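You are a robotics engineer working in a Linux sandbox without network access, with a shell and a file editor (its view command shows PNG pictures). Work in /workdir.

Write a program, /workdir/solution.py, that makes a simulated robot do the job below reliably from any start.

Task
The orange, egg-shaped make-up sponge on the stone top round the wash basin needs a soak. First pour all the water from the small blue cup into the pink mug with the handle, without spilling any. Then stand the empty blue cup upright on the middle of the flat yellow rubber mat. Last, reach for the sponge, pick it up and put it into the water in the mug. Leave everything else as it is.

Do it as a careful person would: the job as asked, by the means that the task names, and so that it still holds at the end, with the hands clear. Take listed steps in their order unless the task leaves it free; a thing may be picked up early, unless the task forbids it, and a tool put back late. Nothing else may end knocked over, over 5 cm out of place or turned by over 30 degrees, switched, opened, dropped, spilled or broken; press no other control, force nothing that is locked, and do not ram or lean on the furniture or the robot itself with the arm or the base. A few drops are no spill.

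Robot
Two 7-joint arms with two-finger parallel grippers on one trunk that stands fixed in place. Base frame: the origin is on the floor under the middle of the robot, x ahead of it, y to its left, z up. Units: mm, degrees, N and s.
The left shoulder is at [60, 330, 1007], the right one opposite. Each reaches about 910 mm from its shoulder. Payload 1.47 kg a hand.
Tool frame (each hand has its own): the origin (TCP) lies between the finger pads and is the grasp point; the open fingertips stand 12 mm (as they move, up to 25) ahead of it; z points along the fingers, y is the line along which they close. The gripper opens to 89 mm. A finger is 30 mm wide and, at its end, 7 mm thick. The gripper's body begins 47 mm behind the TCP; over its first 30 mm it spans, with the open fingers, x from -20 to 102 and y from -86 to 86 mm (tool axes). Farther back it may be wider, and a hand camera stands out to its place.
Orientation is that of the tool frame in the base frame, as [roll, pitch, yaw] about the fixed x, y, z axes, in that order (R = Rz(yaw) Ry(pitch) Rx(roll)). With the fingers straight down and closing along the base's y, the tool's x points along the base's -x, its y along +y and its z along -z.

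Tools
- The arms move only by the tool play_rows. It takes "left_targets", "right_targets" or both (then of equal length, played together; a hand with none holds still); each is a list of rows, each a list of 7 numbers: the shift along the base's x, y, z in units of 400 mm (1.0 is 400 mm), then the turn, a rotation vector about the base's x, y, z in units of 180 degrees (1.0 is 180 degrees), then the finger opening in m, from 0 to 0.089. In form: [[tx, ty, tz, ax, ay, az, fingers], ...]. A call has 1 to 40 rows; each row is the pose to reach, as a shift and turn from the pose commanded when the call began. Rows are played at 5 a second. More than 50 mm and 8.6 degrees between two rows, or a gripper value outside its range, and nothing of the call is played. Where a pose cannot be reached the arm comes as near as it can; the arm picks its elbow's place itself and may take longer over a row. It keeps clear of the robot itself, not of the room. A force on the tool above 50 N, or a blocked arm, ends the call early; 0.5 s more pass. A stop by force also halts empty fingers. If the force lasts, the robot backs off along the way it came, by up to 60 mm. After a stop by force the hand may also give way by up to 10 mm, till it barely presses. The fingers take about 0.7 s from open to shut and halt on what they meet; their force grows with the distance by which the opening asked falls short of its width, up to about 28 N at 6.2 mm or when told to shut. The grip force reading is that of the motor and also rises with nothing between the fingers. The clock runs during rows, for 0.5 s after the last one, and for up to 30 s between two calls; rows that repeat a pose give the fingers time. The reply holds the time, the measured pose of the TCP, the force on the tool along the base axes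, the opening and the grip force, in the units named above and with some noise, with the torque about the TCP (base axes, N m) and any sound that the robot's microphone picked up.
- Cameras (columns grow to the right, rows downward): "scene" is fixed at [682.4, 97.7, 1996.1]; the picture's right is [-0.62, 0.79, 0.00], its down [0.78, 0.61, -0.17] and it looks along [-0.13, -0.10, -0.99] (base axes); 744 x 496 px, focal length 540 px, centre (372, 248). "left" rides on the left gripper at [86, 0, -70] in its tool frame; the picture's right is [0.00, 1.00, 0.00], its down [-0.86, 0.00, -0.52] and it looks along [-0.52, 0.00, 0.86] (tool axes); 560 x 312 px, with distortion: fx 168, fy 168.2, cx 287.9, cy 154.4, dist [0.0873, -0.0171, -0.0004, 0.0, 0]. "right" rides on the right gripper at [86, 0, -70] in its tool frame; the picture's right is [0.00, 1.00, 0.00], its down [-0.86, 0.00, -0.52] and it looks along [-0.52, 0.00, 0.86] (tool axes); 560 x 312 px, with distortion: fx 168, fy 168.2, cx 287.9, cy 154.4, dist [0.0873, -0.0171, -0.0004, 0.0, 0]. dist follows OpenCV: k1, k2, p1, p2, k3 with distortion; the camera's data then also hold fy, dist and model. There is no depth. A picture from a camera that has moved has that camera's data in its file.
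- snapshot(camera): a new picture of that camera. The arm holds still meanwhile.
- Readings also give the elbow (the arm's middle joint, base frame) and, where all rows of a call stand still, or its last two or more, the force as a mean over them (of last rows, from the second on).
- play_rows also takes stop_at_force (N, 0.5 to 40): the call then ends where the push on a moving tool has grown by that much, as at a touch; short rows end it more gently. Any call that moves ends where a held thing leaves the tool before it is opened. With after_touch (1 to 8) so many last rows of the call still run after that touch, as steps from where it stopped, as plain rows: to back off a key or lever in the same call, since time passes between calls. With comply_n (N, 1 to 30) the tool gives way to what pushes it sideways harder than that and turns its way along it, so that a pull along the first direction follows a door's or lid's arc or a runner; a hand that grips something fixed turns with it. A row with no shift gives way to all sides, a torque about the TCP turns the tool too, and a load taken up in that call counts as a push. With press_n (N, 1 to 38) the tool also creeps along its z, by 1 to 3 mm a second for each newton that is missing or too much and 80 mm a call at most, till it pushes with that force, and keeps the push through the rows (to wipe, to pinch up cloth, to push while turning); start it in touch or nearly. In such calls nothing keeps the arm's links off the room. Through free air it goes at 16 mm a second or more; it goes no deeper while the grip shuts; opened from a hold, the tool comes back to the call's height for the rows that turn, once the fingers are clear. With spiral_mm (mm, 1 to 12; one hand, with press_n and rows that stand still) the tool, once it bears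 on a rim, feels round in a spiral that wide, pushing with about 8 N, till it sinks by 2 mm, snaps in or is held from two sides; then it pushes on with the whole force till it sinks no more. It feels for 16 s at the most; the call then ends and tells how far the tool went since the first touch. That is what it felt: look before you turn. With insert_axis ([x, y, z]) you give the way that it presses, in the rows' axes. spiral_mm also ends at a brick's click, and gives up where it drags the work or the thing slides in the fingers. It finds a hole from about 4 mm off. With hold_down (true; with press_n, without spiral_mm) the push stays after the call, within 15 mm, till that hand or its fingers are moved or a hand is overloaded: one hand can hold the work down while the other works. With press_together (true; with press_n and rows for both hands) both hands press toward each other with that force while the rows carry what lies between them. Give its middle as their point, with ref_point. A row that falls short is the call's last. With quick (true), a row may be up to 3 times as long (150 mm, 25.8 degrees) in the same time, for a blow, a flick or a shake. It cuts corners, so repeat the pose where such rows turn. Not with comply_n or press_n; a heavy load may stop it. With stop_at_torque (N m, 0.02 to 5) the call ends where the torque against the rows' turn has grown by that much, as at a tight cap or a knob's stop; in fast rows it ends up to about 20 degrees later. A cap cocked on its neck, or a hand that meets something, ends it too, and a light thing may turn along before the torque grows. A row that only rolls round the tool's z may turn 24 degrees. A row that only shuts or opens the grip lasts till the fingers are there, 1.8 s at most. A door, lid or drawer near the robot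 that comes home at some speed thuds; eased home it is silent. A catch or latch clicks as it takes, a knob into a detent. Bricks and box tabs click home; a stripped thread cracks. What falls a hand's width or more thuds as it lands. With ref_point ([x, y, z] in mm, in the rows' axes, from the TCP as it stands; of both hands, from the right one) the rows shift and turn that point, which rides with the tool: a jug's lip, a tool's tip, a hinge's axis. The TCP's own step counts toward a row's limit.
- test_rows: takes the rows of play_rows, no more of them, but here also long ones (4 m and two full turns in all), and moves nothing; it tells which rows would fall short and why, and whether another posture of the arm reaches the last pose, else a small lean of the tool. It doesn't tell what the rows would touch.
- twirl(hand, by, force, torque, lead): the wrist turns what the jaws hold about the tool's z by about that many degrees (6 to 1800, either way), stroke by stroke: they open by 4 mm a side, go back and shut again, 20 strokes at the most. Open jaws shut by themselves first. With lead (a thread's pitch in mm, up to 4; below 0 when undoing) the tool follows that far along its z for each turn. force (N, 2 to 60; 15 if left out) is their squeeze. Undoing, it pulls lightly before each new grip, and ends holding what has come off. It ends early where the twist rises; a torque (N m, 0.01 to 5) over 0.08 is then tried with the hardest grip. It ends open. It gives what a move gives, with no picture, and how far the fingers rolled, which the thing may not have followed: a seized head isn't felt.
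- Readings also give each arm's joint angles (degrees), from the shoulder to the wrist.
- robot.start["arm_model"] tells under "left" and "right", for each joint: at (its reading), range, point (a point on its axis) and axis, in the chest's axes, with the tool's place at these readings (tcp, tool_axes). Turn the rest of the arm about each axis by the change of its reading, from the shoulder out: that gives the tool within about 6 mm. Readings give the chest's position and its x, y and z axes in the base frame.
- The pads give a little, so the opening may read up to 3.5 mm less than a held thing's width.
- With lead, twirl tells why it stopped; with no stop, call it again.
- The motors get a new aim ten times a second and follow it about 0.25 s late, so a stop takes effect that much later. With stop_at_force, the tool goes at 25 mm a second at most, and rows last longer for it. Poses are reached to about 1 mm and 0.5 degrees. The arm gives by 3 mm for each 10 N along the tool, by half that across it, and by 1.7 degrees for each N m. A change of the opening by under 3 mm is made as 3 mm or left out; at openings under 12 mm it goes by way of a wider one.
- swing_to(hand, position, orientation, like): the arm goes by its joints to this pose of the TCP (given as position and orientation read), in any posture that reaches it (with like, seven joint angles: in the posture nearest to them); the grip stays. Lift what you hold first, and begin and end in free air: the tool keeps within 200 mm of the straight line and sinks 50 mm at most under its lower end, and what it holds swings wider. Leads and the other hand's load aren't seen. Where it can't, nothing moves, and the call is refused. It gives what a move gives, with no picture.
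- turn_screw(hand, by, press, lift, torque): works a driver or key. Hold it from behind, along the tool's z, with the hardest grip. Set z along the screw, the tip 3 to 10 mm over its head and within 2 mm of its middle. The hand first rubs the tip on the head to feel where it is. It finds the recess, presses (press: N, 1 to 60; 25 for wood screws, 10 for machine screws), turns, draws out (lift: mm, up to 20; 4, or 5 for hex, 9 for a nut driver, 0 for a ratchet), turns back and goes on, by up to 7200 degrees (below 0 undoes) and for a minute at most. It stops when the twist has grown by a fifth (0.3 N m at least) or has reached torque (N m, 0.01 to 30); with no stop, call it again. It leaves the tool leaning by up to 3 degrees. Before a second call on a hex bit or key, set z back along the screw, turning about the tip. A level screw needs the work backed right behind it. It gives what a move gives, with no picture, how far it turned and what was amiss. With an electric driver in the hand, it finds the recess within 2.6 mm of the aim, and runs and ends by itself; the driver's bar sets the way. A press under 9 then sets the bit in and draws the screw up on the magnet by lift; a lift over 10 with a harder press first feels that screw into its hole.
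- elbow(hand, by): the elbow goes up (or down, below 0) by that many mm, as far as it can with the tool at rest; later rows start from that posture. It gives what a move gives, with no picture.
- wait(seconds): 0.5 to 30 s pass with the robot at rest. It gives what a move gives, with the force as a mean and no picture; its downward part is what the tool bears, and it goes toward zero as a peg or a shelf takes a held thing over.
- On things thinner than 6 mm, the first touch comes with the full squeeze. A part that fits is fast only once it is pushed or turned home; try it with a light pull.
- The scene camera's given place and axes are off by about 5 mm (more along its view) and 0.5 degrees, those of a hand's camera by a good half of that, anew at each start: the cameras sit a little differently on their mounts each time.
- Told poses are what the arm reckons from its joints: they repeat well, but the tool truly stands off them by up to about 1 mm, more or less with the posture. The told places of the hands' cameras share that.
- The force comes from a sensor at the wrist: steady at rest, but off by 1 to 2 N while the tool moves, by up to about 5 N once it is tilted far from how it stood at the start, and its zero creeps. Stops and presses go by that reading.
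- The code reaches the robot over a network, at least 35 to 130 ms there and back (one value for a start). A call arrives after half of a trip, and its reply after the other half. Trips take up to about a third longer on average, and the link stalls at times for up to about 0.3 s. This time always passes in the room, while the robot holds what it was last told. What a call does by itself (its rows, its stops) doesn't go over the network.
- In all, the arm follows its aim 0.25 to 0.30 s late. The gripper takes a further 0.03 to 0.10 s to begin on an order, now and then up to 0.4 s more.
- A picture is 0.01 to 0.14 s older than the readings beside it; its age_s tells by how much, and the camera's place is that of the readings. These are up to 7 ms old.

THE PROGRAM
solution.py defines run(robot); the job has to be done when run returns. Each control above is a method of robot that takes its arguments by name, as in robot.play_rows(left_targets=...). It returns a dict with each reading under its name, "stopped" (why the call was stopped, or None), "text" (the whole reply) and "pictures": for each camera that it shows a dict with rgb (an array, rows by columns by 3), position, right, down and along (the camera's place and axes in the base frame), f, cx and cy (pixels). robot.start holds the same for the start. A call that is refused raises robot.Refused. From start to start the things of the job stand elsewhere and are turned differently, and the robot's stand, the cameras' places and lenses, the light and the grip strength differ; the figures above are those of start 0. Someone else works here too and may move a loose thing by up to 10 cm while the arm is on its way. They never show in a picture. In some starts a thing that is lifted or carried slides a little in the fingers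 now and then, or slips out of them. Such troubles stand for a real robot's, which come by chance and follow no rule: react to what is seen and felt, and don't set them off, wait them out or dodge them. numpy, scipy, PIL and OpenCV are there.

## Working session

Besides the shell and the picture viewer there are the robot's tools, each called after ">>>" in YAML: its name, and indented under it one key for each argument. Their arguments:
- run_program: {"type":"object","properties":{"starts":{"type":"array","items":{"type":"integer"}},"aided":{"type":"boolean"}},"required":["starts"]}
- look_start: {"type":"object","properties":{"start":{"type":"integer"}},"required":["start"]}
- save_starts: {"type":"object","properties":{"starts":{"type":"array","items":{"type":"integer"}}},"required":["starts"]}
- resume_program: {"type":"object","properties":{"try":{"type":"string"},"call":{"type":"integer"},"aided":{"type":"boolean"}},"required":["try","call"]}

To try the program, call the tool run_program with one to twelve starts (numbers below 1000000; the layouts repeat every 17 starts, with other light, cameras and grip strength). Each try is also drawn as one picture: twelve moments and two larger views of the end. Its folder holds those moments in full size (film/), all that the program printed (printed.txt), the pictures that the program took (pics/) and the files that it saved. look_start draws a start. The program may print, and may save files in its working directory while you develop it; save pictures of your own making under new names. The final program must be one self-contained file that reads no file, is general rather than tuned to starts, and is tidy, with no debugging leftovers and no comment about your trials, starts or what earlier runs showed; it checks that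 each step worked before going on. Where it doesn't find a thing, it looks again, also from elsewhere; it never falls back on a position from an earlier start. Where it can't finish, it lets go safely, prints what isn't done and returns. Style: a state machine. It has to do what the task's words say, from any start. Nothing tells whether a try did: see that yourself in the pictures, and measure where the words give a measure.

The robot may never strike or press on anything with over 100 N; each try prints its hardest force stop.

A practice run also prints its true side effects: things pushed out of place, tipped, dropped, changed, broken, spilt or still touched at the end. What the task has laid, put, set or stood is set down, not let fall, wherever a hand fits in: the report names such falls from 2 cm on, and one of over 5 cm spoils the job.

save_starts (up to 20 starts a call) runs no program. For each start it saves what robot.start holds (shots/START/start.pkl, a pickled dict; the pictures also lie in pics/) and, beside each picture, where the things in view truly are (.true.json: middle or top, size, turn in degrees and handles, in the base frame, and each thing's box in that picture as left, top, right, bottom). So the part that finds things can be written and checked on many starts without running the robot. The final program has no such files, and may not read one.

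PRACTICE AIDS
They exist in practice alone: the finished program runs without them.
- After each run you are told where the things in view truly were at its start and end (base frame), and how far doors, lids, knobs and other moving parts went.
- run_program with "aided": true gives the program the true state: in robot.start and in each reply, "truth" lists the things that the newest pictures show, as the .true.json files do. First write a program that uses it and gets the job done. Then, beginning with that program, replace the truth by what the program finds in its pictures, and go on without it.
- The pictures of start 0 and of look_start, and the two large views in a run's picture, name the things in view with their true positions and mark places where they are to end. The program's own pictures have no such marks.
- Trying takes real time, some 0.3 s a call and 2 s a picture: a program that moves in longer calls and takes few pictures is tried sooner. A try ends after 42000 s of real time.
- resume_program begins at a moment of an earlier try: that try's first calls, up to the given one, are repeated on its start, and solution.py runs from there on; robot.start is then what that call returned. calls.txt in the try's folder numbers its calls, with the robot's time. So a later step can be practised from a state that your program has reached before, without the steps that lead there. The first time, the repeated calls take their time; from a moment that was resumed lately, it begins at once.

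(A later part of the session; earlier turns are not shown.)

View /workdir/view/a.png

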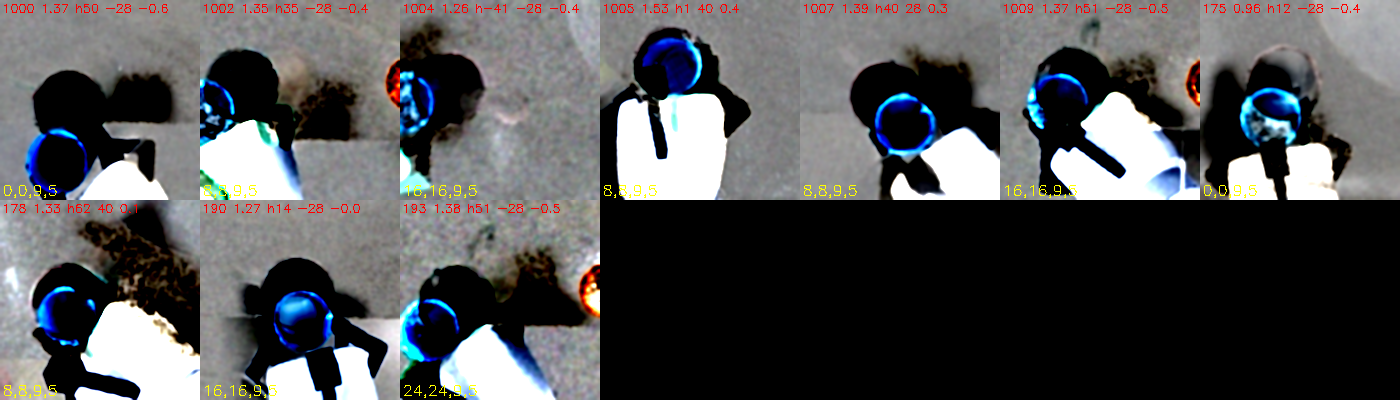

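```bash
cd /workdir && ls && cat tools/build.sh && wc -l src/*.py && cat src/a_head.py src/b_vision.py
```

```text
__pycache__
exp.py
final.py
pics
runs
shots
solution.py
src
start0
tools
view
#!/bin/bash
cd /workdir; cat src/[a-f]_*.py > final.py
if [ "$1" = final ]; then cp final.py solution.py; else cat final.py tools/debug.py $1 > solution.py; fi
python3 -m py_compile solution.py && wc -l solution.py
   88 src/a_head.py
  201 src/b_vision.py
   63 src/c_hand_vision.py
  189 src/d_arm.py
  151 src/e_plan.py
  403 src/f_job.py
 1095 total
"""Pour the blue cup into the pink mug, stand the cup on the yellow mat, soak the sponge.

The scene camera finds the things roughly and the hand cameras find them exactly, each
time just before a hand acts on them. Lengths are in mm, angles in degrees.
"""
import itertools
from collections import Counter, namedtuple

import cv2
import numpy as np
from scipy.optimize import least_squares
from scipy.spatial.transform import Rotation

TOP = 804.0                                  # height of the stone top
AREA = ((450.0, 1100.0), (-620.0, 540.0))    # x and y that are searched, short of the mirror
UP = np.array([0.0, 0.0, 1.0])

Pose = namedtuple("Pose", "point axes")


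# ---------------------------------------------------------------- geometry

def turn(vector):
    """Rotation matrix of a rotation vector in degrees."""
    return Rotation.from_rotvec(vector, degrees=True).as_matrix()


def turn_between(first, second):
    """Rotation vector in degrees that takes the first axes to the second."""
    return Rotation.from_matrix(second @ first.T).as_rotvec(degrees=True)


def level(heading):
    """Horizontal unit vector(s) with this heading."""
    angle = np.radians(heading)
    return np.stack([np.cos(angle), np.sin(angle), np.zeros_like(angle)], -1)


def heading_of(vector):
    return np.degrees(np.arctan2(vector[..., 1], vector[..., 0]))


def apart(first, second):
    """Horizontal distance between two points."""
    return float(np.hypot(*(first - second)[:2]))


def at_height(point, height):
    return np.array([point[0], point[1], height])


def tool_axes(heading, pitch):
    """Fingers pointing this far below the horizontal, closing level, the camera on top."""
    return turn(UP * heading) @ turn([0, 90 + pitch, 0]) @ turn(UP * 180)


def compose(frame, pose):
    """A pose that is given in a frame, told in that frame's parent."""
    return Pose(frame.point + frame.axes @ pose.point, frame.axes @ pose.axes)


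def carrier(wanted, held):
    """The tool pose that brings a thing, held so in the tool frame, to the wanted pose."""
    axes = wanted.axes @ held.axes.T
    return Pose(wanted.point - axes @ held.point, axes)


def backed(pose, distance, rise=0.0):
    """The pose drawn back along the fingers and then raised."""
    return Pose(pose.point - distance * pose.axes[:, 2] + rise * UP, pose.axes)


def lifted(pose, height):
    """The pose raised to this height, if it is lower."""
    return Pose(at_height(pose.point, max(height, pose.point[2])), pose.axes)


def span(first, second):
    """Distance and angle between two poses."""
    return np.array([np.linalg.norm(second.point - first.point),
                     np.linalg.norm(turn_between(first.axes, second.axes))])


def between(first, second, shares):
    """Poses at these shares of the straight way from one pose to another."""
    shift, swing = second.point - first.point, turn_between(first.axes, second.axes)
    return [Pose(first.point + k * shift, turn(k * swing) @ first.axes) for k in shares]


# ---------------------------------------------------------------- vision

Colour = namedtuple("Colour", "hue hue_width faintest strongest glare")
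Place = namedtuple("Place", "point yaw score")   # point: the middle of the thing's foot


def ramp(values, zero, one):
    return np.clip((values - zero) / (one - zero), 0, 1)


def grid_over_top(step, height, margin=0):
    x, y = np.meshgrid(*(np.arange(low + margin, high - margin, step) for low, high in AREA))
    return np.stack([x, y, np.full_like(x, height)], -1)


class View:
    """A picture with its camera model, white-balanced on the grey top."""

    def __init__(self, picture, eye_shift=0.0):
        self.eye = np.array(picture["position"], float) + eye_shift
        self.axes = np.array([picture[key] for key in ("right", "down", "along")], float)
        self.focal = np.array([picture["f"], picture.get("fy", picture["f"])], float)
        self.centre = np.array([picture["cx"], picture["cy"]], float) - 0.5
        self.lens = np.array(picture.get("dist", [0] * 5), float)
        rgb = cv2.GaussianBlur(np.asarray(picture["rgb"], np.float32), (0, 0), 0.7)
        self.hue, self.saturation, self.value = cv2.split(
            cv2.cvtColor(rgb / self._colour_cast(rgb), cv2.COLOR_RGB2HSV))
        self.saturation = np.where(       # overexposure pales tints and leaves white no cast
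            rgb.min(2) > 215, np.minimum(1.5 * self.saturation, np.ptp(rgb, axis=2) / 85),
            self.saturation)
        self.glare = ramp(rgb[..., 0], 240, 250)

    def _colour_cast(self, rgb):
        smooth = cv2.GaussianBlur(rgb, (0, 0), 2)
        grey = self.sample(smooth, grid_over_top(8, TOP, margin=70)).reshape(-1, 3)
        grey = grey[(grey.min(1) > np.maximum(30, 0.55 * grey.max(1))) & (grey.max(1) < 245)]
        if len(grey) < 50:
            return np.ones(3, np.float32)
        return np.median(grey / grey[:, 1:2], axis=0).astype(np.float32)

    def pixels(self, points):
        """Where points lie in the picture; outside it if the lens can't show them."""
        local = (points - self.eye) @ self.axes.T
        flat = local[..., :2] / np.maximum(local[..., 2:], 1e-3)
        square = np.sum(flat ** 2, -1, keepdims=True)
        k1, k2, _, _, k3 = self.lens
        bent = flat * (1 + square * (k1 + square * (k2 + square * k3)))
        return np.where(square < 4.5, self.centre + self.focal * bent, -100)

    def sample(self, image, points):
        """The image's values at a table of points (rows, columns, xyz); 0 outside it."""
        return cv2.remap(image, self.pixels(points).astype(np.float32), None, cv2.INTER_LINEAR)

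    def _tint(self, colour):
        """Whether each pixel may have this colour. Overexposed red shifts towards yellow."""
        off = (self.hue - colour.hue + 180) % 360 - 180
        off = np.maximum(-off, off - colour.glare * self.glare)
        return (ramp(off, 1.4 * colour.hue_width, colour.hue_width) * ramp(self.value, 20, 40)
                * ramp(self.saturation, colour.strongest + 0.1, colour.strongest))

    def mask(self, colour):
        """How surely each pixel has this colour, from 0 to 1."""
        return self._tint(colour) * ramp(self.saturation, 0.6 * colour.faintest, colour.faintest)

    def chroma(self, colour):
        """How much of this colour each pixel has: blur doesn't shift this image's edges."""
        return self._tint(colour) * self.saturation * self.value

    def find(self, thing, base=TOP, near=None, within=160):
        """The best match of the thing's outline, standing at this height, or None."""
        mask = self.mask(thing.colour)
        grid = grid_over_top(3, base + thing.height / 2)
        patches = (self.sample(mask, grid) > 0.5).astype(np.uint8)
        _, _, stats, middles = cv2.connectedComponentsWithStats(patches)
        seeds = [at_height(grid[int(row), int(column)], base)
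                 for size, (column, row) in sorted(zip(stats[1:, 4], middles[1:].tolist()))
                 if size >= thing.least_patch]
        if near is not None:
            seeds = [seed for seed in seeds if apart(seed, near) < within + 60]
        places = [self._match(mask, thing, seed) for seed in seeds[-12:]]
        places = [place for place in places if place.score >= thing.least_score
                  and (near is None or apart(place.point, near) < within)]
        if not places:
            return None
        point, yaw, score = max(places, key=lambda place: place.score)

        def outline(change):
            edge, outward = thing.outline(point[None] + [*change[:2], 0], yaw + change[2:], self.eye)
            return edge[0], outward[0]

        change = self.fit_edges(self.chroma(thing.colour), outline, np.zeros(3), [20, 20, 30])
        return Place(point + [*change[:2], 0], yaw + change[2], score)

    def _match(self, mask, thing, seed):
        """Slide and turn the outline round the seed till it encloses the most colour."""
        gap = max(3.0, 1.8 * np.linalg.norm(seed - self.eye) / self.focal[0])
        shifts = np.linspace(-thing.span, thing.span, thing.trials)
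        trials = np.array(list(itertools.product(shifts, shifts, thing.yaws)))
        points = seed + trials * [1, 1, 0]
        edge, outward = thing.outline(points, trials[:, 2], self.eye)
        scores = np.mean(self.sample(mask, edge - min(gap, thing.border) * outward)
                         - self.sample(mask, edge + max(gap, thing.border) * outward), 1)
        best = np.argmax(scores)
        return Place(points[best], trials[best, 2], float(scores[best]))

    def fit_edges(self, image, outline, guess, leeway, reaches=(9, 6, 4, 4)):
        """The values, near the guess, for which outline(values) lies where the image falls off."""
        values = np.array(guess, float)
        for reach in reaches:
            edge, outward = outline(values)
            offsets = np.linspace(-reach, reach, 41)
            profile = self.sample(image, edge[:, None] + offsets[:, None] * outward[:, None])
            fall = profile[:, :-6] - profile[:, 6:]
            weight = ramp(fall.max(1), 0, np.percentile(fall.max(1), 60) + 1e-3)
            target = self.pixels(edge + offsets[fall.argmax(1) + 3, None] * outward)
            across = self.pixels(edge + outward) - self.pixels(edge)
            across /= np.linalg.norm(across, axis=1, keepdims=True) + 1e-9

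            def misfit(trial):
                miss = np.sum((self.pixels(outline(trial)[0]) - target) * across, 1)
                return np.r_[weight * miss, (trial - guess) / leeway]

            values = least_squares(misfit, values, loss="cauchy", f_scale=1.5, max_nfev=15).x
        return values


class Vessel:
    """A tapered cup or mug; with a bore, its inside has another colour than its rim."""

    span, trials, yaws, least_patch = 60, 35, [0.0], 12

    def __init__(self, name, colour, radius, foot, height, least_score, bore=None):
        self.name, self.colour, self.least_score = name, colour, least_score
        self.radius, self.foot, self.height, self.bore = radius, foot, height, bore
        self.border = 5.0 if bore is None else (radius - bore) / 2

    def radius_at(self, share):
        return self.foot + (self.radius - self.foot) * share

    def outline(self, points, _, eye):
        """For each place, the edges that the eye sees and their outward directions."""
        away = points - eye
        cone = self.radius_at(-away[:, 2:] / self.height)
        side = np.degrees(np.arccos(np.clip(-cone / np.hypot(away[:, :1], away[:, 1:2]), -1, 1)))
        wall = np.linspace(0.15, 0.9, 6)
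        wall_shows = side < 150
        wall_angles = np.where(wall_shows, side, 160 * wall)
        wall_shares = np.where(wall_shows, wall, 1)
        angles = np.hstack([side * np.linspace(-1, 1, 28), wall_angles, -wall_angles,
                            180 + (180 - side) * np.linspace(-0.8, 0.8, 6)])
        shares = np.hstack([np.ones((len(points), 28)), wall_shares, wall_shares,
                            np.where(side < 180, np.zeros(6), 1)])[..., None]
        outward = level(heading_of(away)[:, None] + angles)
        edge = points[:, None] + outward * self.radius_at(shares) + UP * self.height * shares
        if self.bore is None:
            return edge, outward
        inward = np.broadcast_to(level(np.arange(0, 360, 12.0)), (len(points), 30, 3))
        mouth = points[:, None] + UP * self.height - self.bore * inward
        return np.hstack([edge, mouth]), np.hstack([outward, inward])


class Mat:
    name, colour = "yellow mat", Colour(50, 9, 0.45, 0.8, 10)
    size, height = np.array([190.0, 150.0]), 4.0
    span, trials, yaws, border = 56, 15, np.arange(0, 180, 6.0), 8
    least_patch, least_score = 400, 0.45

    def outline(self, points, yaws, _):
        along = np.linspace(-0.9, 0.9, 14)
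        outward = np.repeat([[1, 0], [-1, 0], [0, 1], [0, -1]], len(along), 0)
        edge = (outward + outward[:, ::-1] * np.tile(along, 4)[:, None]) * self.size / 2
        axes = np.stack([level(yaws), level(yaws + 90)], 1)
        return points[:, None] + UP * self.height + edge @ axes, outward @ axes

    def covers(self, place, point):
        return np.all(np.abs(level(place.yaw + np.array([0, 90])) @ (point - place.point)) < self.size / 2)


class Sponge:
    name, colour = "sponge", Colour(22, 8, 0.3, 0.65, 30)
    half_axes, height = np.array([25.5, 20.5, 19.0]), 34.0
    span, trials, yaws, border = 15, 11, np.arange(0, 180, 15.0), 4
    least_patch, least_score = 30, 0.55

    def outline(self, points, yaws, eye):
        middle = points + UP * self.height / 2
        axes = np.stack([level(yaws), level(yaws + 90), np.broadcast_to(UP, points.shape)], 1)
        sight = np.einsum("nij,nj->ni", axes, eye - middle) / self.half_axes
        across = np.cross(sight, [1, 0, 0])
        frame = np.stack([across, np.cross(sight, across)], 1)
        frame /= np.linalg.norm(frame, axis=2, keepdims=True)
        edge = (level(np.arange(0, 360, 10.0))[:, :2] @ frame * self.half_axes) @ axes
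        return middle[:, None] + edge, edge / np.linalg.norm(edge, axis=2, keepdims=True)


CUP = Vessel("blue cup", Colour(186, 21, 0.38, 1.0, 0), 30.0, 23.5, 60.0, 0.45)
MUG = Vessel("pink mug", Colour(3, 18, 0.14, 0.33, 0), 40.0, 37.0, 115.0, 0.35, bore=35.0)
MAT = Mat()
SPONGE = Sponge()
```

```bash
cd /workdir && cat src/c_hand_vision.py src/d_arm.py src/e_plan.py
```

```text
def handle_heading(view, mug):
    """Which way the mug's handle points, or None if it doesn't stand out."""
    headings, mask = np.arange(0, 360, 6.0), view.mask(MUG.colour)
    bars = mug + UP * (MUG.height - 15) + level(headings)[:, None] * np.linspace(50, 72, 6)[:, None]
    aside = 14 * level(headings + 90)[:, None]
    scores = np.mean(view.sample(mask, bars) - np.maximum(view.sample(mask, bars + aside),
                                                          view.sample(mask, bars - aside)), 1)
    return headings[np.argmax(scores)] if scores.max() > 0.3 else None


def finger_outline(opening):
    """Edges of the two open fingertips as the hand camera sees them, in the tool frame."""
    corners = np.array([[15, 8.9, -12], [15, 7.5, 10.3], [15, 0, 10.3], [-14, 0, 9.9],
                        [-14.3, 0, -14]]) + [0, opening / 2, 0]
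    counts = (8, 3, 7, 8)
    edge = np.vstack([np.linspace(first, second, count + 2)[1:-1]
                      for first, second, count in zip(corners, corners[1:], counts)])
    outward = np.repeat([[0, 1, 0], [0, 0, 1], [0, -1, 0], [0, -1, 0]], counts, 0)
    return np.vstack([edge, edge * [1, -1, 1]]), np.vstack([outward, outward * [1, -1, 1]])


def camera_offset(view, brightness, tool, opening):
    """How far a hand camera sits from its told place (tool frame), by the dark open fingers."""
    edge, outward = finger_outline(opening)
    edge, outward = tool.point + edge @ tool.axes.T, outward @ tool.axes.T
    shifts = np.array(list(itertools.product(np.arange(-12, 13, 2.0), repeat=3)))
    trials, light = edge - shifts[:, None], np.log(brightness + 5)
    contrast = view.sample(light, trials + 2 * outward) - view.sample(light, trials - 2 * outward)
    guess = shifts[np.argmax(np.clip(contrast, -0.5, 0.5).mean(1))]
    shift = view.fit_edges(-brightness, lambda shift: (edge - shift, outward), guess, 20, (3, 2.5, 2.5))
    return shift @ tool.axes


def cup_in_hand(view, tool, expected):
    """The held cup's pose in the tool frame (its point: the rim's middle), or None.

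    Seen almost along its axis, the rim tells where the cup has slid to, but not how it leans.
    """
    outward = level(np.arange(0, 360, 6.0)) @ (tool.axes @ expected.axes).T

    def outline(point):
        return tool.point + tool.axes @ point + CUP.radius * outward, outward

    point = view.fit_edges(view.chroma(CUP.colour), outline, expected.point, [20, 5, 20],
                           (16, 12, 8, 4, 4))
    inside, outside = view.sample(view.mask(CUP.colour), outline(point)[0] + [[[-3]], [[3]]] * outward)
    return Pose(point, expected.axes) if np.mean(inside - outside) > 0.6 else None


def water_shows(view, rim):
    """Whether water greys the far wall of the held cup, just above its bottom."""
    heights = np.linspace(8, 14, 5)[:, None, None]
    wall = (level(np.linspace(-50, 50, 15)) * (CUP.radius_at(heights / CUP.height) - 2)
            + UP * (heights - CUP.height))
    return np.median(view.sample(view.saturation, rim.point + wall @ rim.axes.T)) < 0.5


def share_with_colour(view, colour, middle, radius):
    """How much of a ball round this point, as the view sees it, has the colour."""
    disc = np.linspace(0.2, 1, 5)[:, None, None] * level(np.arange(0, 360, 15.0))
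    return float(view.sample(view.mask(colour), middle + radius * disc @ view.axes).mean())


# ---------------------------------------------------------------- arms

OPEN = 89.0
CAMERA = np.array([86.0, 0.0, -70.0])   # of a hand, in its tool frame
REST_HEADING = {"left": 20.0, "right": 3.0}


class Setback(Exception):
    """A step went wrong and may be tried again."""


class Chain:
    """An arm's kinematics, to foresee whether and how it follows a path."""

    ELBOW_BEND = (42, 174)      # neither stretched nor folded up
    ELBOW_LEAST = (-15, -430)   # x and y: there are walls behind the robot and on its right

    def __init__(self, start, hand):
        model = start["arm_model"][hand]
        chest = Pose(np.array(start["chest position"]), np.array(start["chest axes"]).T)
        self.zero = np.radians(model["at"])
        self.limits = np.radians(np.array(model["range"]) + [4, -4]).T
        self.limits[:, 3] = np.radians(self.ELBOW_BEND)
        self.points = chest.point + np.array(model["point"]) @ chest.axes.T
        self.axes = np.array(model["axis"]) @ chest.axes.T
        self.axes /= np.linalg.norm(self.axes, axis=1, keepdims=True)
        self.tool = compose(chest, Pose(np.array(model["tcp"]), np.array(model["tool_axes"]).T))

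    def forward(self, joints):
        """The tool's pose, and a point on and the axis of each joint."""
        turns = Rotation.from_rotvec(self.axes * (joints - self.zero)[:, None]).as_matrix()
        link, points, axes = Pose(np.zeros(3), np.eye(3)), [], []
        for point, axis, rotation in zip(self.points, self.axes, turns):
            points.append(link.point + link.axes @ point)
            axes.append(link.axes @ axis)
            link = compose(link, Pose(point - rotation @ point, rotation))
        return compose(link, self.tool), np.array(points), np.array(axes)

    def step_to(self, pose, joints):
        """Joints that reach a nearby pose with the least motion, or None."""
        low, high = np.minimum(self.limits[0], joints - 0.01), np.maximum(self.limits[1], joints + 0.01)
        for _ in range(8):
            tool, points, axes = self.forward(joints)
            error = np.r_[(pose.point - tool.point) / 300,
                          np.radians(turn_between(tool.axes, pose.axes))]
            if np.linalg.norm(error) < 2e-3:
                in_range = np.all((low < joints) & (joints < high))
                return joints if in_range and np.all(points[3, :2] > self.ELBOW_LEAST) else None
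            jacobian = np.hstack([np.cross(axes, tool.point - points) / 300, axes]).T
            joints = joints + jacobian.T @ np.linalg.solve(
                jacobian @ jacobian.T + 1e-3 * np.eye(6), error)
        return None

    def follow(self, joints, waypoints):
        """The joints at each waypoint of a path of straight legs, or None if it can't be done."""
        pose, postures = self.forward(joints)[0], []
        for waypoint in waypoints:
            count = int(np.max(span(pose, waypoint) / [35, 9])) + 1
            for pose in between(pose, waypoint, np.arange(1, count + 1) / count):
                before, joints = joints, self.step_to(pose, joints)
                if joints is None or np.abs(joints - before).max() > np.radians(30):
                    return None
            postures.append(joints)
        return np.array(postures)

    def plain_posture(self, pose):
        """Joints for a pose that points away from the shoulder: elbow up, nothing twisted."""
        heading = heading_of(pose.point - self.points[0]) * self.axes[0, 2]
        pitch = np.degrees(np.arctan2(-pose.axes[2, 2], pose.axes[2, 0]))
        postures = self.follow(np.radians([heading, 15, 0, 125, 0, pitch - 50, 0]), [pose])
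        return None if postures is None else postures[-1]


class Arm:
    """One arm with its gripper and camera."""

    def __init__(self, robot, hand):
        self.robot, self.hand = robot, hand
        self.readings = dict(robot.start)
        self.chain = Chain(robot.start, hand)
        self.shoulder = self.chain.points[0]
        heading = REST_HEADING[hand]
        self.rest = Pose(at_height(self.shoulder + 330 * level(heading), 1120), tool_axes(heading, 100))
        self.command = min(OPEN, self.opening)
        self.brightest, self.camera_shift = 0, np.zeros(3)
        self._calibrate(robot.start["pictures"].get(hand))

    def _call(self, control, **arguments):
        reply = control(**arguments)
        self.readings.update(reply)
        return reply

    def _reading(self, name):
        return self.readings[f"{self.hand}_{name}"]

    @property
    def pose(self):
        axes = Rotation.from_euler("xyz", self._reading("orientation"), degrees=True).as_matrix()
        return Pose(np.array(self._reading("position"), float), axes)

    @property
    def joints(self):
        return np.radians(self._reading("joint angles"))

    @property
    def opening(self):
        return self._reading("opening")

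    @property
    def squeeze(self):
        return self._reading("grasp_force")

    def heading_to(self, point):
        return float(heading_of(point - self.shoulder))

    def first_path(self, paths, what):
        """The first of these paths that the arm can follow from where it is."""
        for path in paths:
            if self.chain.follow(self.joints, path) is not None:
                return path
        raise Setback(f"the {self.hand} arm can't reach {what}")

    def _targets(self, poses):
        start = self.pose
        rows = [[*map(float, (pose.point - start.point) / 400),
                 *map(float, turn_between(start.axes, pose.axes) / 180), self.command / 1000]
                for pose in poses]
        return {f"{self.hand}_targets": rows}

    def can_play(self, poses):
        return "every row is in reach" in self.robot.test_rows(**self._targets(poses))["text"]

    def play(self, poses, **options):
        """Play poses as rows. Tells whether a touch that was asked for ended them."""
        for first in range(0, len(poses), 40):
            part = poses[first:first + 40]
            stopped = self._call(self.robot.play_rows, **self._targets(part), **options)["stopped"]
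            if stopped and "stop_at_force" in options and "force" in stopped:
                return True
            if stopped:
                raise Setback(stopped)
            if np.any(span(self.pose, part[-1]) > [8, 5]):
                raise Setback(f"the {self.hand} hand fell short of its aim")
        return False

    def move(self, *waypoints, speed=200.0, rate=38.0, **options):
        """Go through waypoints in straight legs, easing in and out of each."""
        poses, pose = [], self.pose
        for waypoint in waypoints:
            extent = span(pose, waypoint)
            if np.any(extent > 0.5):
                count = max(2, int(np.ceil(2.5 * np.pi * np.max(extent / [speed, rate]))))
                shares = (1 - np.cos(np.pi * np.arange(1, count + 1) / count)) / 2
                poses += between(pose, waypoint, shares)
                pose = waypoint
        return self.play(poses, **options)

    def grip(self, opening):
        self.command = opening
        self.play([self.pose] * 3)

    def wait(self, seconds):
        self._call(self.robot.wait, seconds=seconds)

    def swing(self, pose):
        """Go by the joints, through free air, to a plain posture."""
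        posture = self.chain.plain_posture(pose)
        if posture is None:
            raise Setback(f"the {self.hand} arm has no posture for its aim")
        if np.abs(posture - self.joints).max() > np.radians(3):
            angles = Rotation.from_matrix(pose.axes).as_euler("xyz", degrees=True)
            reply = self._call(self.robot.swing_to, hand=self.hand, position=pose.point.tolist(),
                               orientation=angles.tolist(), like=np.degrees(posture).tolist())
            if reply["stopped"]:
                raise Setback(reply["stopped"])

    def look(self):
        picture = self._call(self.robot.snapshot, camera=self.hand)["pictures"][self.hand]
        self._calibrate(picture)
        return View(picture, self.pose.axes @ self.camera_shift)

    def _calibrate(self, picture):
        """Every new background behind the fully open fingers makes their outline plainer."""
        if picture is not None and self.opening > OPEN - 1.5:
            view = View(picture)
            self.brightest = np.maximum(self.brightest, view.value)
            self.camera_shift = camera_offset(view, self.brightest, self.pose, self.opening)


# ---------------------------------------------------------------- planning

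RIM = TOP + MUG.height
CARRY_HEIGHT = RIM + 50      # of the TCP: whatever the hand holds then clears the mug
HANDLE_REACH = 80.0          # from the mug's axis
SWERVES = (0, 15, -15, 30, -30, 45, -45, 60, -60)

CUP_PITCH = 25.0
CUP_GRIP_HEIGHT = 31.0
CUP_SQUEEZED = 50.0
CUP_AS_TAKEN = Pose(tool_axes(0, CUP_PITCH).T @ UP * (CUP.height - CUP_GRIP_HEIGHT),
                    tool_axes(0, CUP_PITCH).T)

SPONGE_OPENING, SPONGE_SQUEEZED = 60.0, 24.0
SPONGE_AHEAD = 13.0          # of the TCP, so that it is held near the fingertips
RELEASES = ((34, 39), (6, 47), (-3, 60))   # depth of the fingertips in the mug, opening that fits
POUR_STEP = 5.0


def tip_reach(opening):
    """How far the fingertips stand ahead of the TCP."""
    return float(np.interp(opening, [0, 30, 55, OPEN], [25, 23.5, 20, 12]))


def gripper_points(opening):
    """Points on the outside of the fingers, the body and the camera, in the tool frame."""
    half, tip = opening / 2, tip_reach(opening)
    sections = [(15, half + 7, tip), (15, half + 13, tip - 20), (10, half + 17, tip - 46),
                (12, half + 33, tip - 61), (20, min(half + 50, 86), tip - 68), (38, 52, -60),
                (38, 52, -100)]
    points = [(width * x, reach * y, z) for width, reach, z in sections
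              for x in (-1, 1) for y in (-1, 0, 1)]
    points += [(x, y, -68) for x in (60, 82, 104) for y in (-13, 13)]
    points += [(-55, y, -85) for y in (-30, 0, 30)]
    return np.array(points)


def clearance(poses, opening, middle, radius, height):
    """The gripper's least distance, over these poses, from an upright cylinder."""
    shape = gripper_points(opening)
    points = np.vstack([pose.point + shape @ pose.axes.T for pose in poses])
    sideways = np.linalg.norm(points[:, :2] - middle[:2], axis=1) - radius
    return float(np.maximum(sideways, points[:, 2] - height).min())


def crowding(pose, opening, mug):
    """A cost for coming in to this pose near the mug; infinite if that would touch it.

    The mug's yaw is its handle's heading; where that is unknown, all sides are shunned.
    """
    way_in = [backed(pose, distance) for distance in (0, 25, 50, 75, 110)]
    room = clearance(way_in, opening, mug.point, MUG.radius, RIM)
    if mug.yaw is None:
        intrusion = 6 - clearance(way_in, opening, mug.point, HANDLE_REACH, RIM - 8)
    else:
        handle = mug.point + (HANDLE_REACH - 22) * level(mug.yaw)
        room = min(room, clearance(way_in, opening, handle, 22, RIM - 8))
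        intrusion = 14 - room
    return np.inf if room < 6 else 3 * max(0, intrusion)


def cup_poses(arm, foot, held, mug):
    """Tool poses at which the held cup stands upright on this point, the best first."""
    rim, heading = foot + UP * CUP.height, arm.heading_to(foot)
    poses = [carrier(Pose(rim, turn(UP * (heading + swerve))), held) for swerve in SWERVES]
    costs = [abs(swerve) + crowding(pose, OPEN, mug) for swerve, pose in zip(SWERVES, poses)]
    return [poses[i] for i in np.argsort(costs, kind="stable") if np.isfinite(costs[i])]


def sponge_width(sponge, closing):
    """The sponge's width along the line on which the fingers close."""
    axes = np.array([level(sponge.yaw), level(sponge.yaw + 90), UP])
    return 2 * float(np.linalg.norm(SPONGE.half_axes * (axes @ closing)))


def sponge_poses(arm, sponge, mug):
    """Tool poses that take the sponge, the best first: upright and across its waist."""
    middle, heading = sponge.point + UP * SPONGE.height / 2, arm.heading_to(sponge.point)
    leans = [np.zeros(3)] + [tilt * level(heading - 90 + swerve) for tilt in (12, 24, 36, 48, 60)
                             for swerve in (0, 20, -20, 40, -40, 90, -90, 180)]
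    options = []
    for lean, twist in itertools.product(leans, range(0, 360, 15)):
        axes = turn(lean) @ tool_axes(sponge.yaw + twist, 90)
        slope = np.degrees(np.arcsin(abs(axes[2, 1])))
        point = middle - SPONGE_AHEAD * axes[:, 2]
        lowest = min((point + gripper_points(opening) @ axes.T)[:, 2].min()
                     for opening in (SPONGE_OPENING, SPONGE_SQUEEZED))
        pose = backed(Pose(point, axes), max(0, TOP + 3 - lowest) / -axes[2, 2])
        shortfall = np.linalg.norm(pose.point - point)
        if slope > 22 or shortfall > 7:
            continue
        roll = abs((sponge.yaw + twist - heading + 180) % 360 - 180)
        cost = (0.4 * np.linalg.norm(lean) + slope + 3 * shortfall + 0.05 * roll
                + 6 * (sponge_width(sponge, axes[:, 1]) - 2 * SPONGE.half_axes[1])
                + crowding(pose, SPONGE_OPENING, mug))
        options.append((cost, pose))
    return [pose for cost, pose in sorted(options, key=lambda pair: pair[0]) if np.isfinite(cost)]


class Pour:
    """A way to tip the cup over the mug.

    The water leaves between the fingers, a little to one side (spout), and the hand turns
    about the vertical meanwhile (sweep), which keeps the wrist away from its pole.
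    """

    START, END = 5.0, 108.0
    BEYOND = ([55, 75], [10, 3])      # by tilt: how far the lip stands past the mug's axis
    GAP = ([10, 40], [20, 9])         # by tilt: how high the cup and the fingers pass over the rim

    def __init__(self, mug, held, heading, spout, sweep):
        self.mug, self.held = mug, held
        self.heading, self.spout, self.sweep = heading, spout, sweep

    def pose(self, tilt):
        heading = self.heading + self.sweep * tilt
        axes = turn(UP * heading) @ turn(tilt * level(self.spout + 90))
        outward = axes @ level(self.spout)
        lip = self.mug + np.interp(tilt, *self.BEYOND) * level(heading + self.spout)
        tool = carrier(Pose(lip - CUP.radius * outward, axes), self.held)
        heel = lip - (CUP.radius - CUP.foot) * outward - CUP.height * axes[:, 2]
        gripper = tool.point + gripper_points(2 * CUP.radius) @ tool.axes.T
        lowest = min(lip[2], heel[2], gripper[:18, 2].min())
        return backed(tool, 0, RIM + np.interp(tilt, *self.GAP) - lowest)

    def poses(self, step):
        """One even motion that eases in: a stream that stalls runs down the cup's outside."""
        tilts, stride = [self.START], 0.0
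        while tilts[-1] < self.END:
            stride = min(step, stride + 1.4)
            tilts.append(min(self.END, tilts[-1] + stride))
        return [self.pose(tilt) for tilt in tilts]


def plan_pours(arm, joints, mug, held):
    """The pours that the arm can follow from this posture, each with its cost, the best first.

    The cost is how much faster than the cup a joint has to turn; it counts less before the
    water flows.
    """
    tilts, options = np.linspace(Pour.START, Pour.END, 15), []
    weights = np.where(tilts[1:] > 42, 1, 0.6) / np.diff(tilts)
    for spout, side, swerve, sweep in itertools.product((28, 40), (1, -1), range(-20, 31, 10),
                                                        np.linspace(0, 0.6, 7)):
        pour = Pour(mug, held, arm.heading_to(mug) + side * swerve, side * spout, side * sweep)
        postures = arm.chain.follow(joints, map(pour.pose, tilts))
        if postures is not None:
            strides = np.degrees(np.abs(np.diff(postures, axis=0))).max(1)
            options.append((np.max(strides * weights) + 0.03 * (spout - 28) + 0.6 * sweep, pour))
    return sorted((option for option in options if option[0] < 2.8), key=lambda option: option[0])
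```

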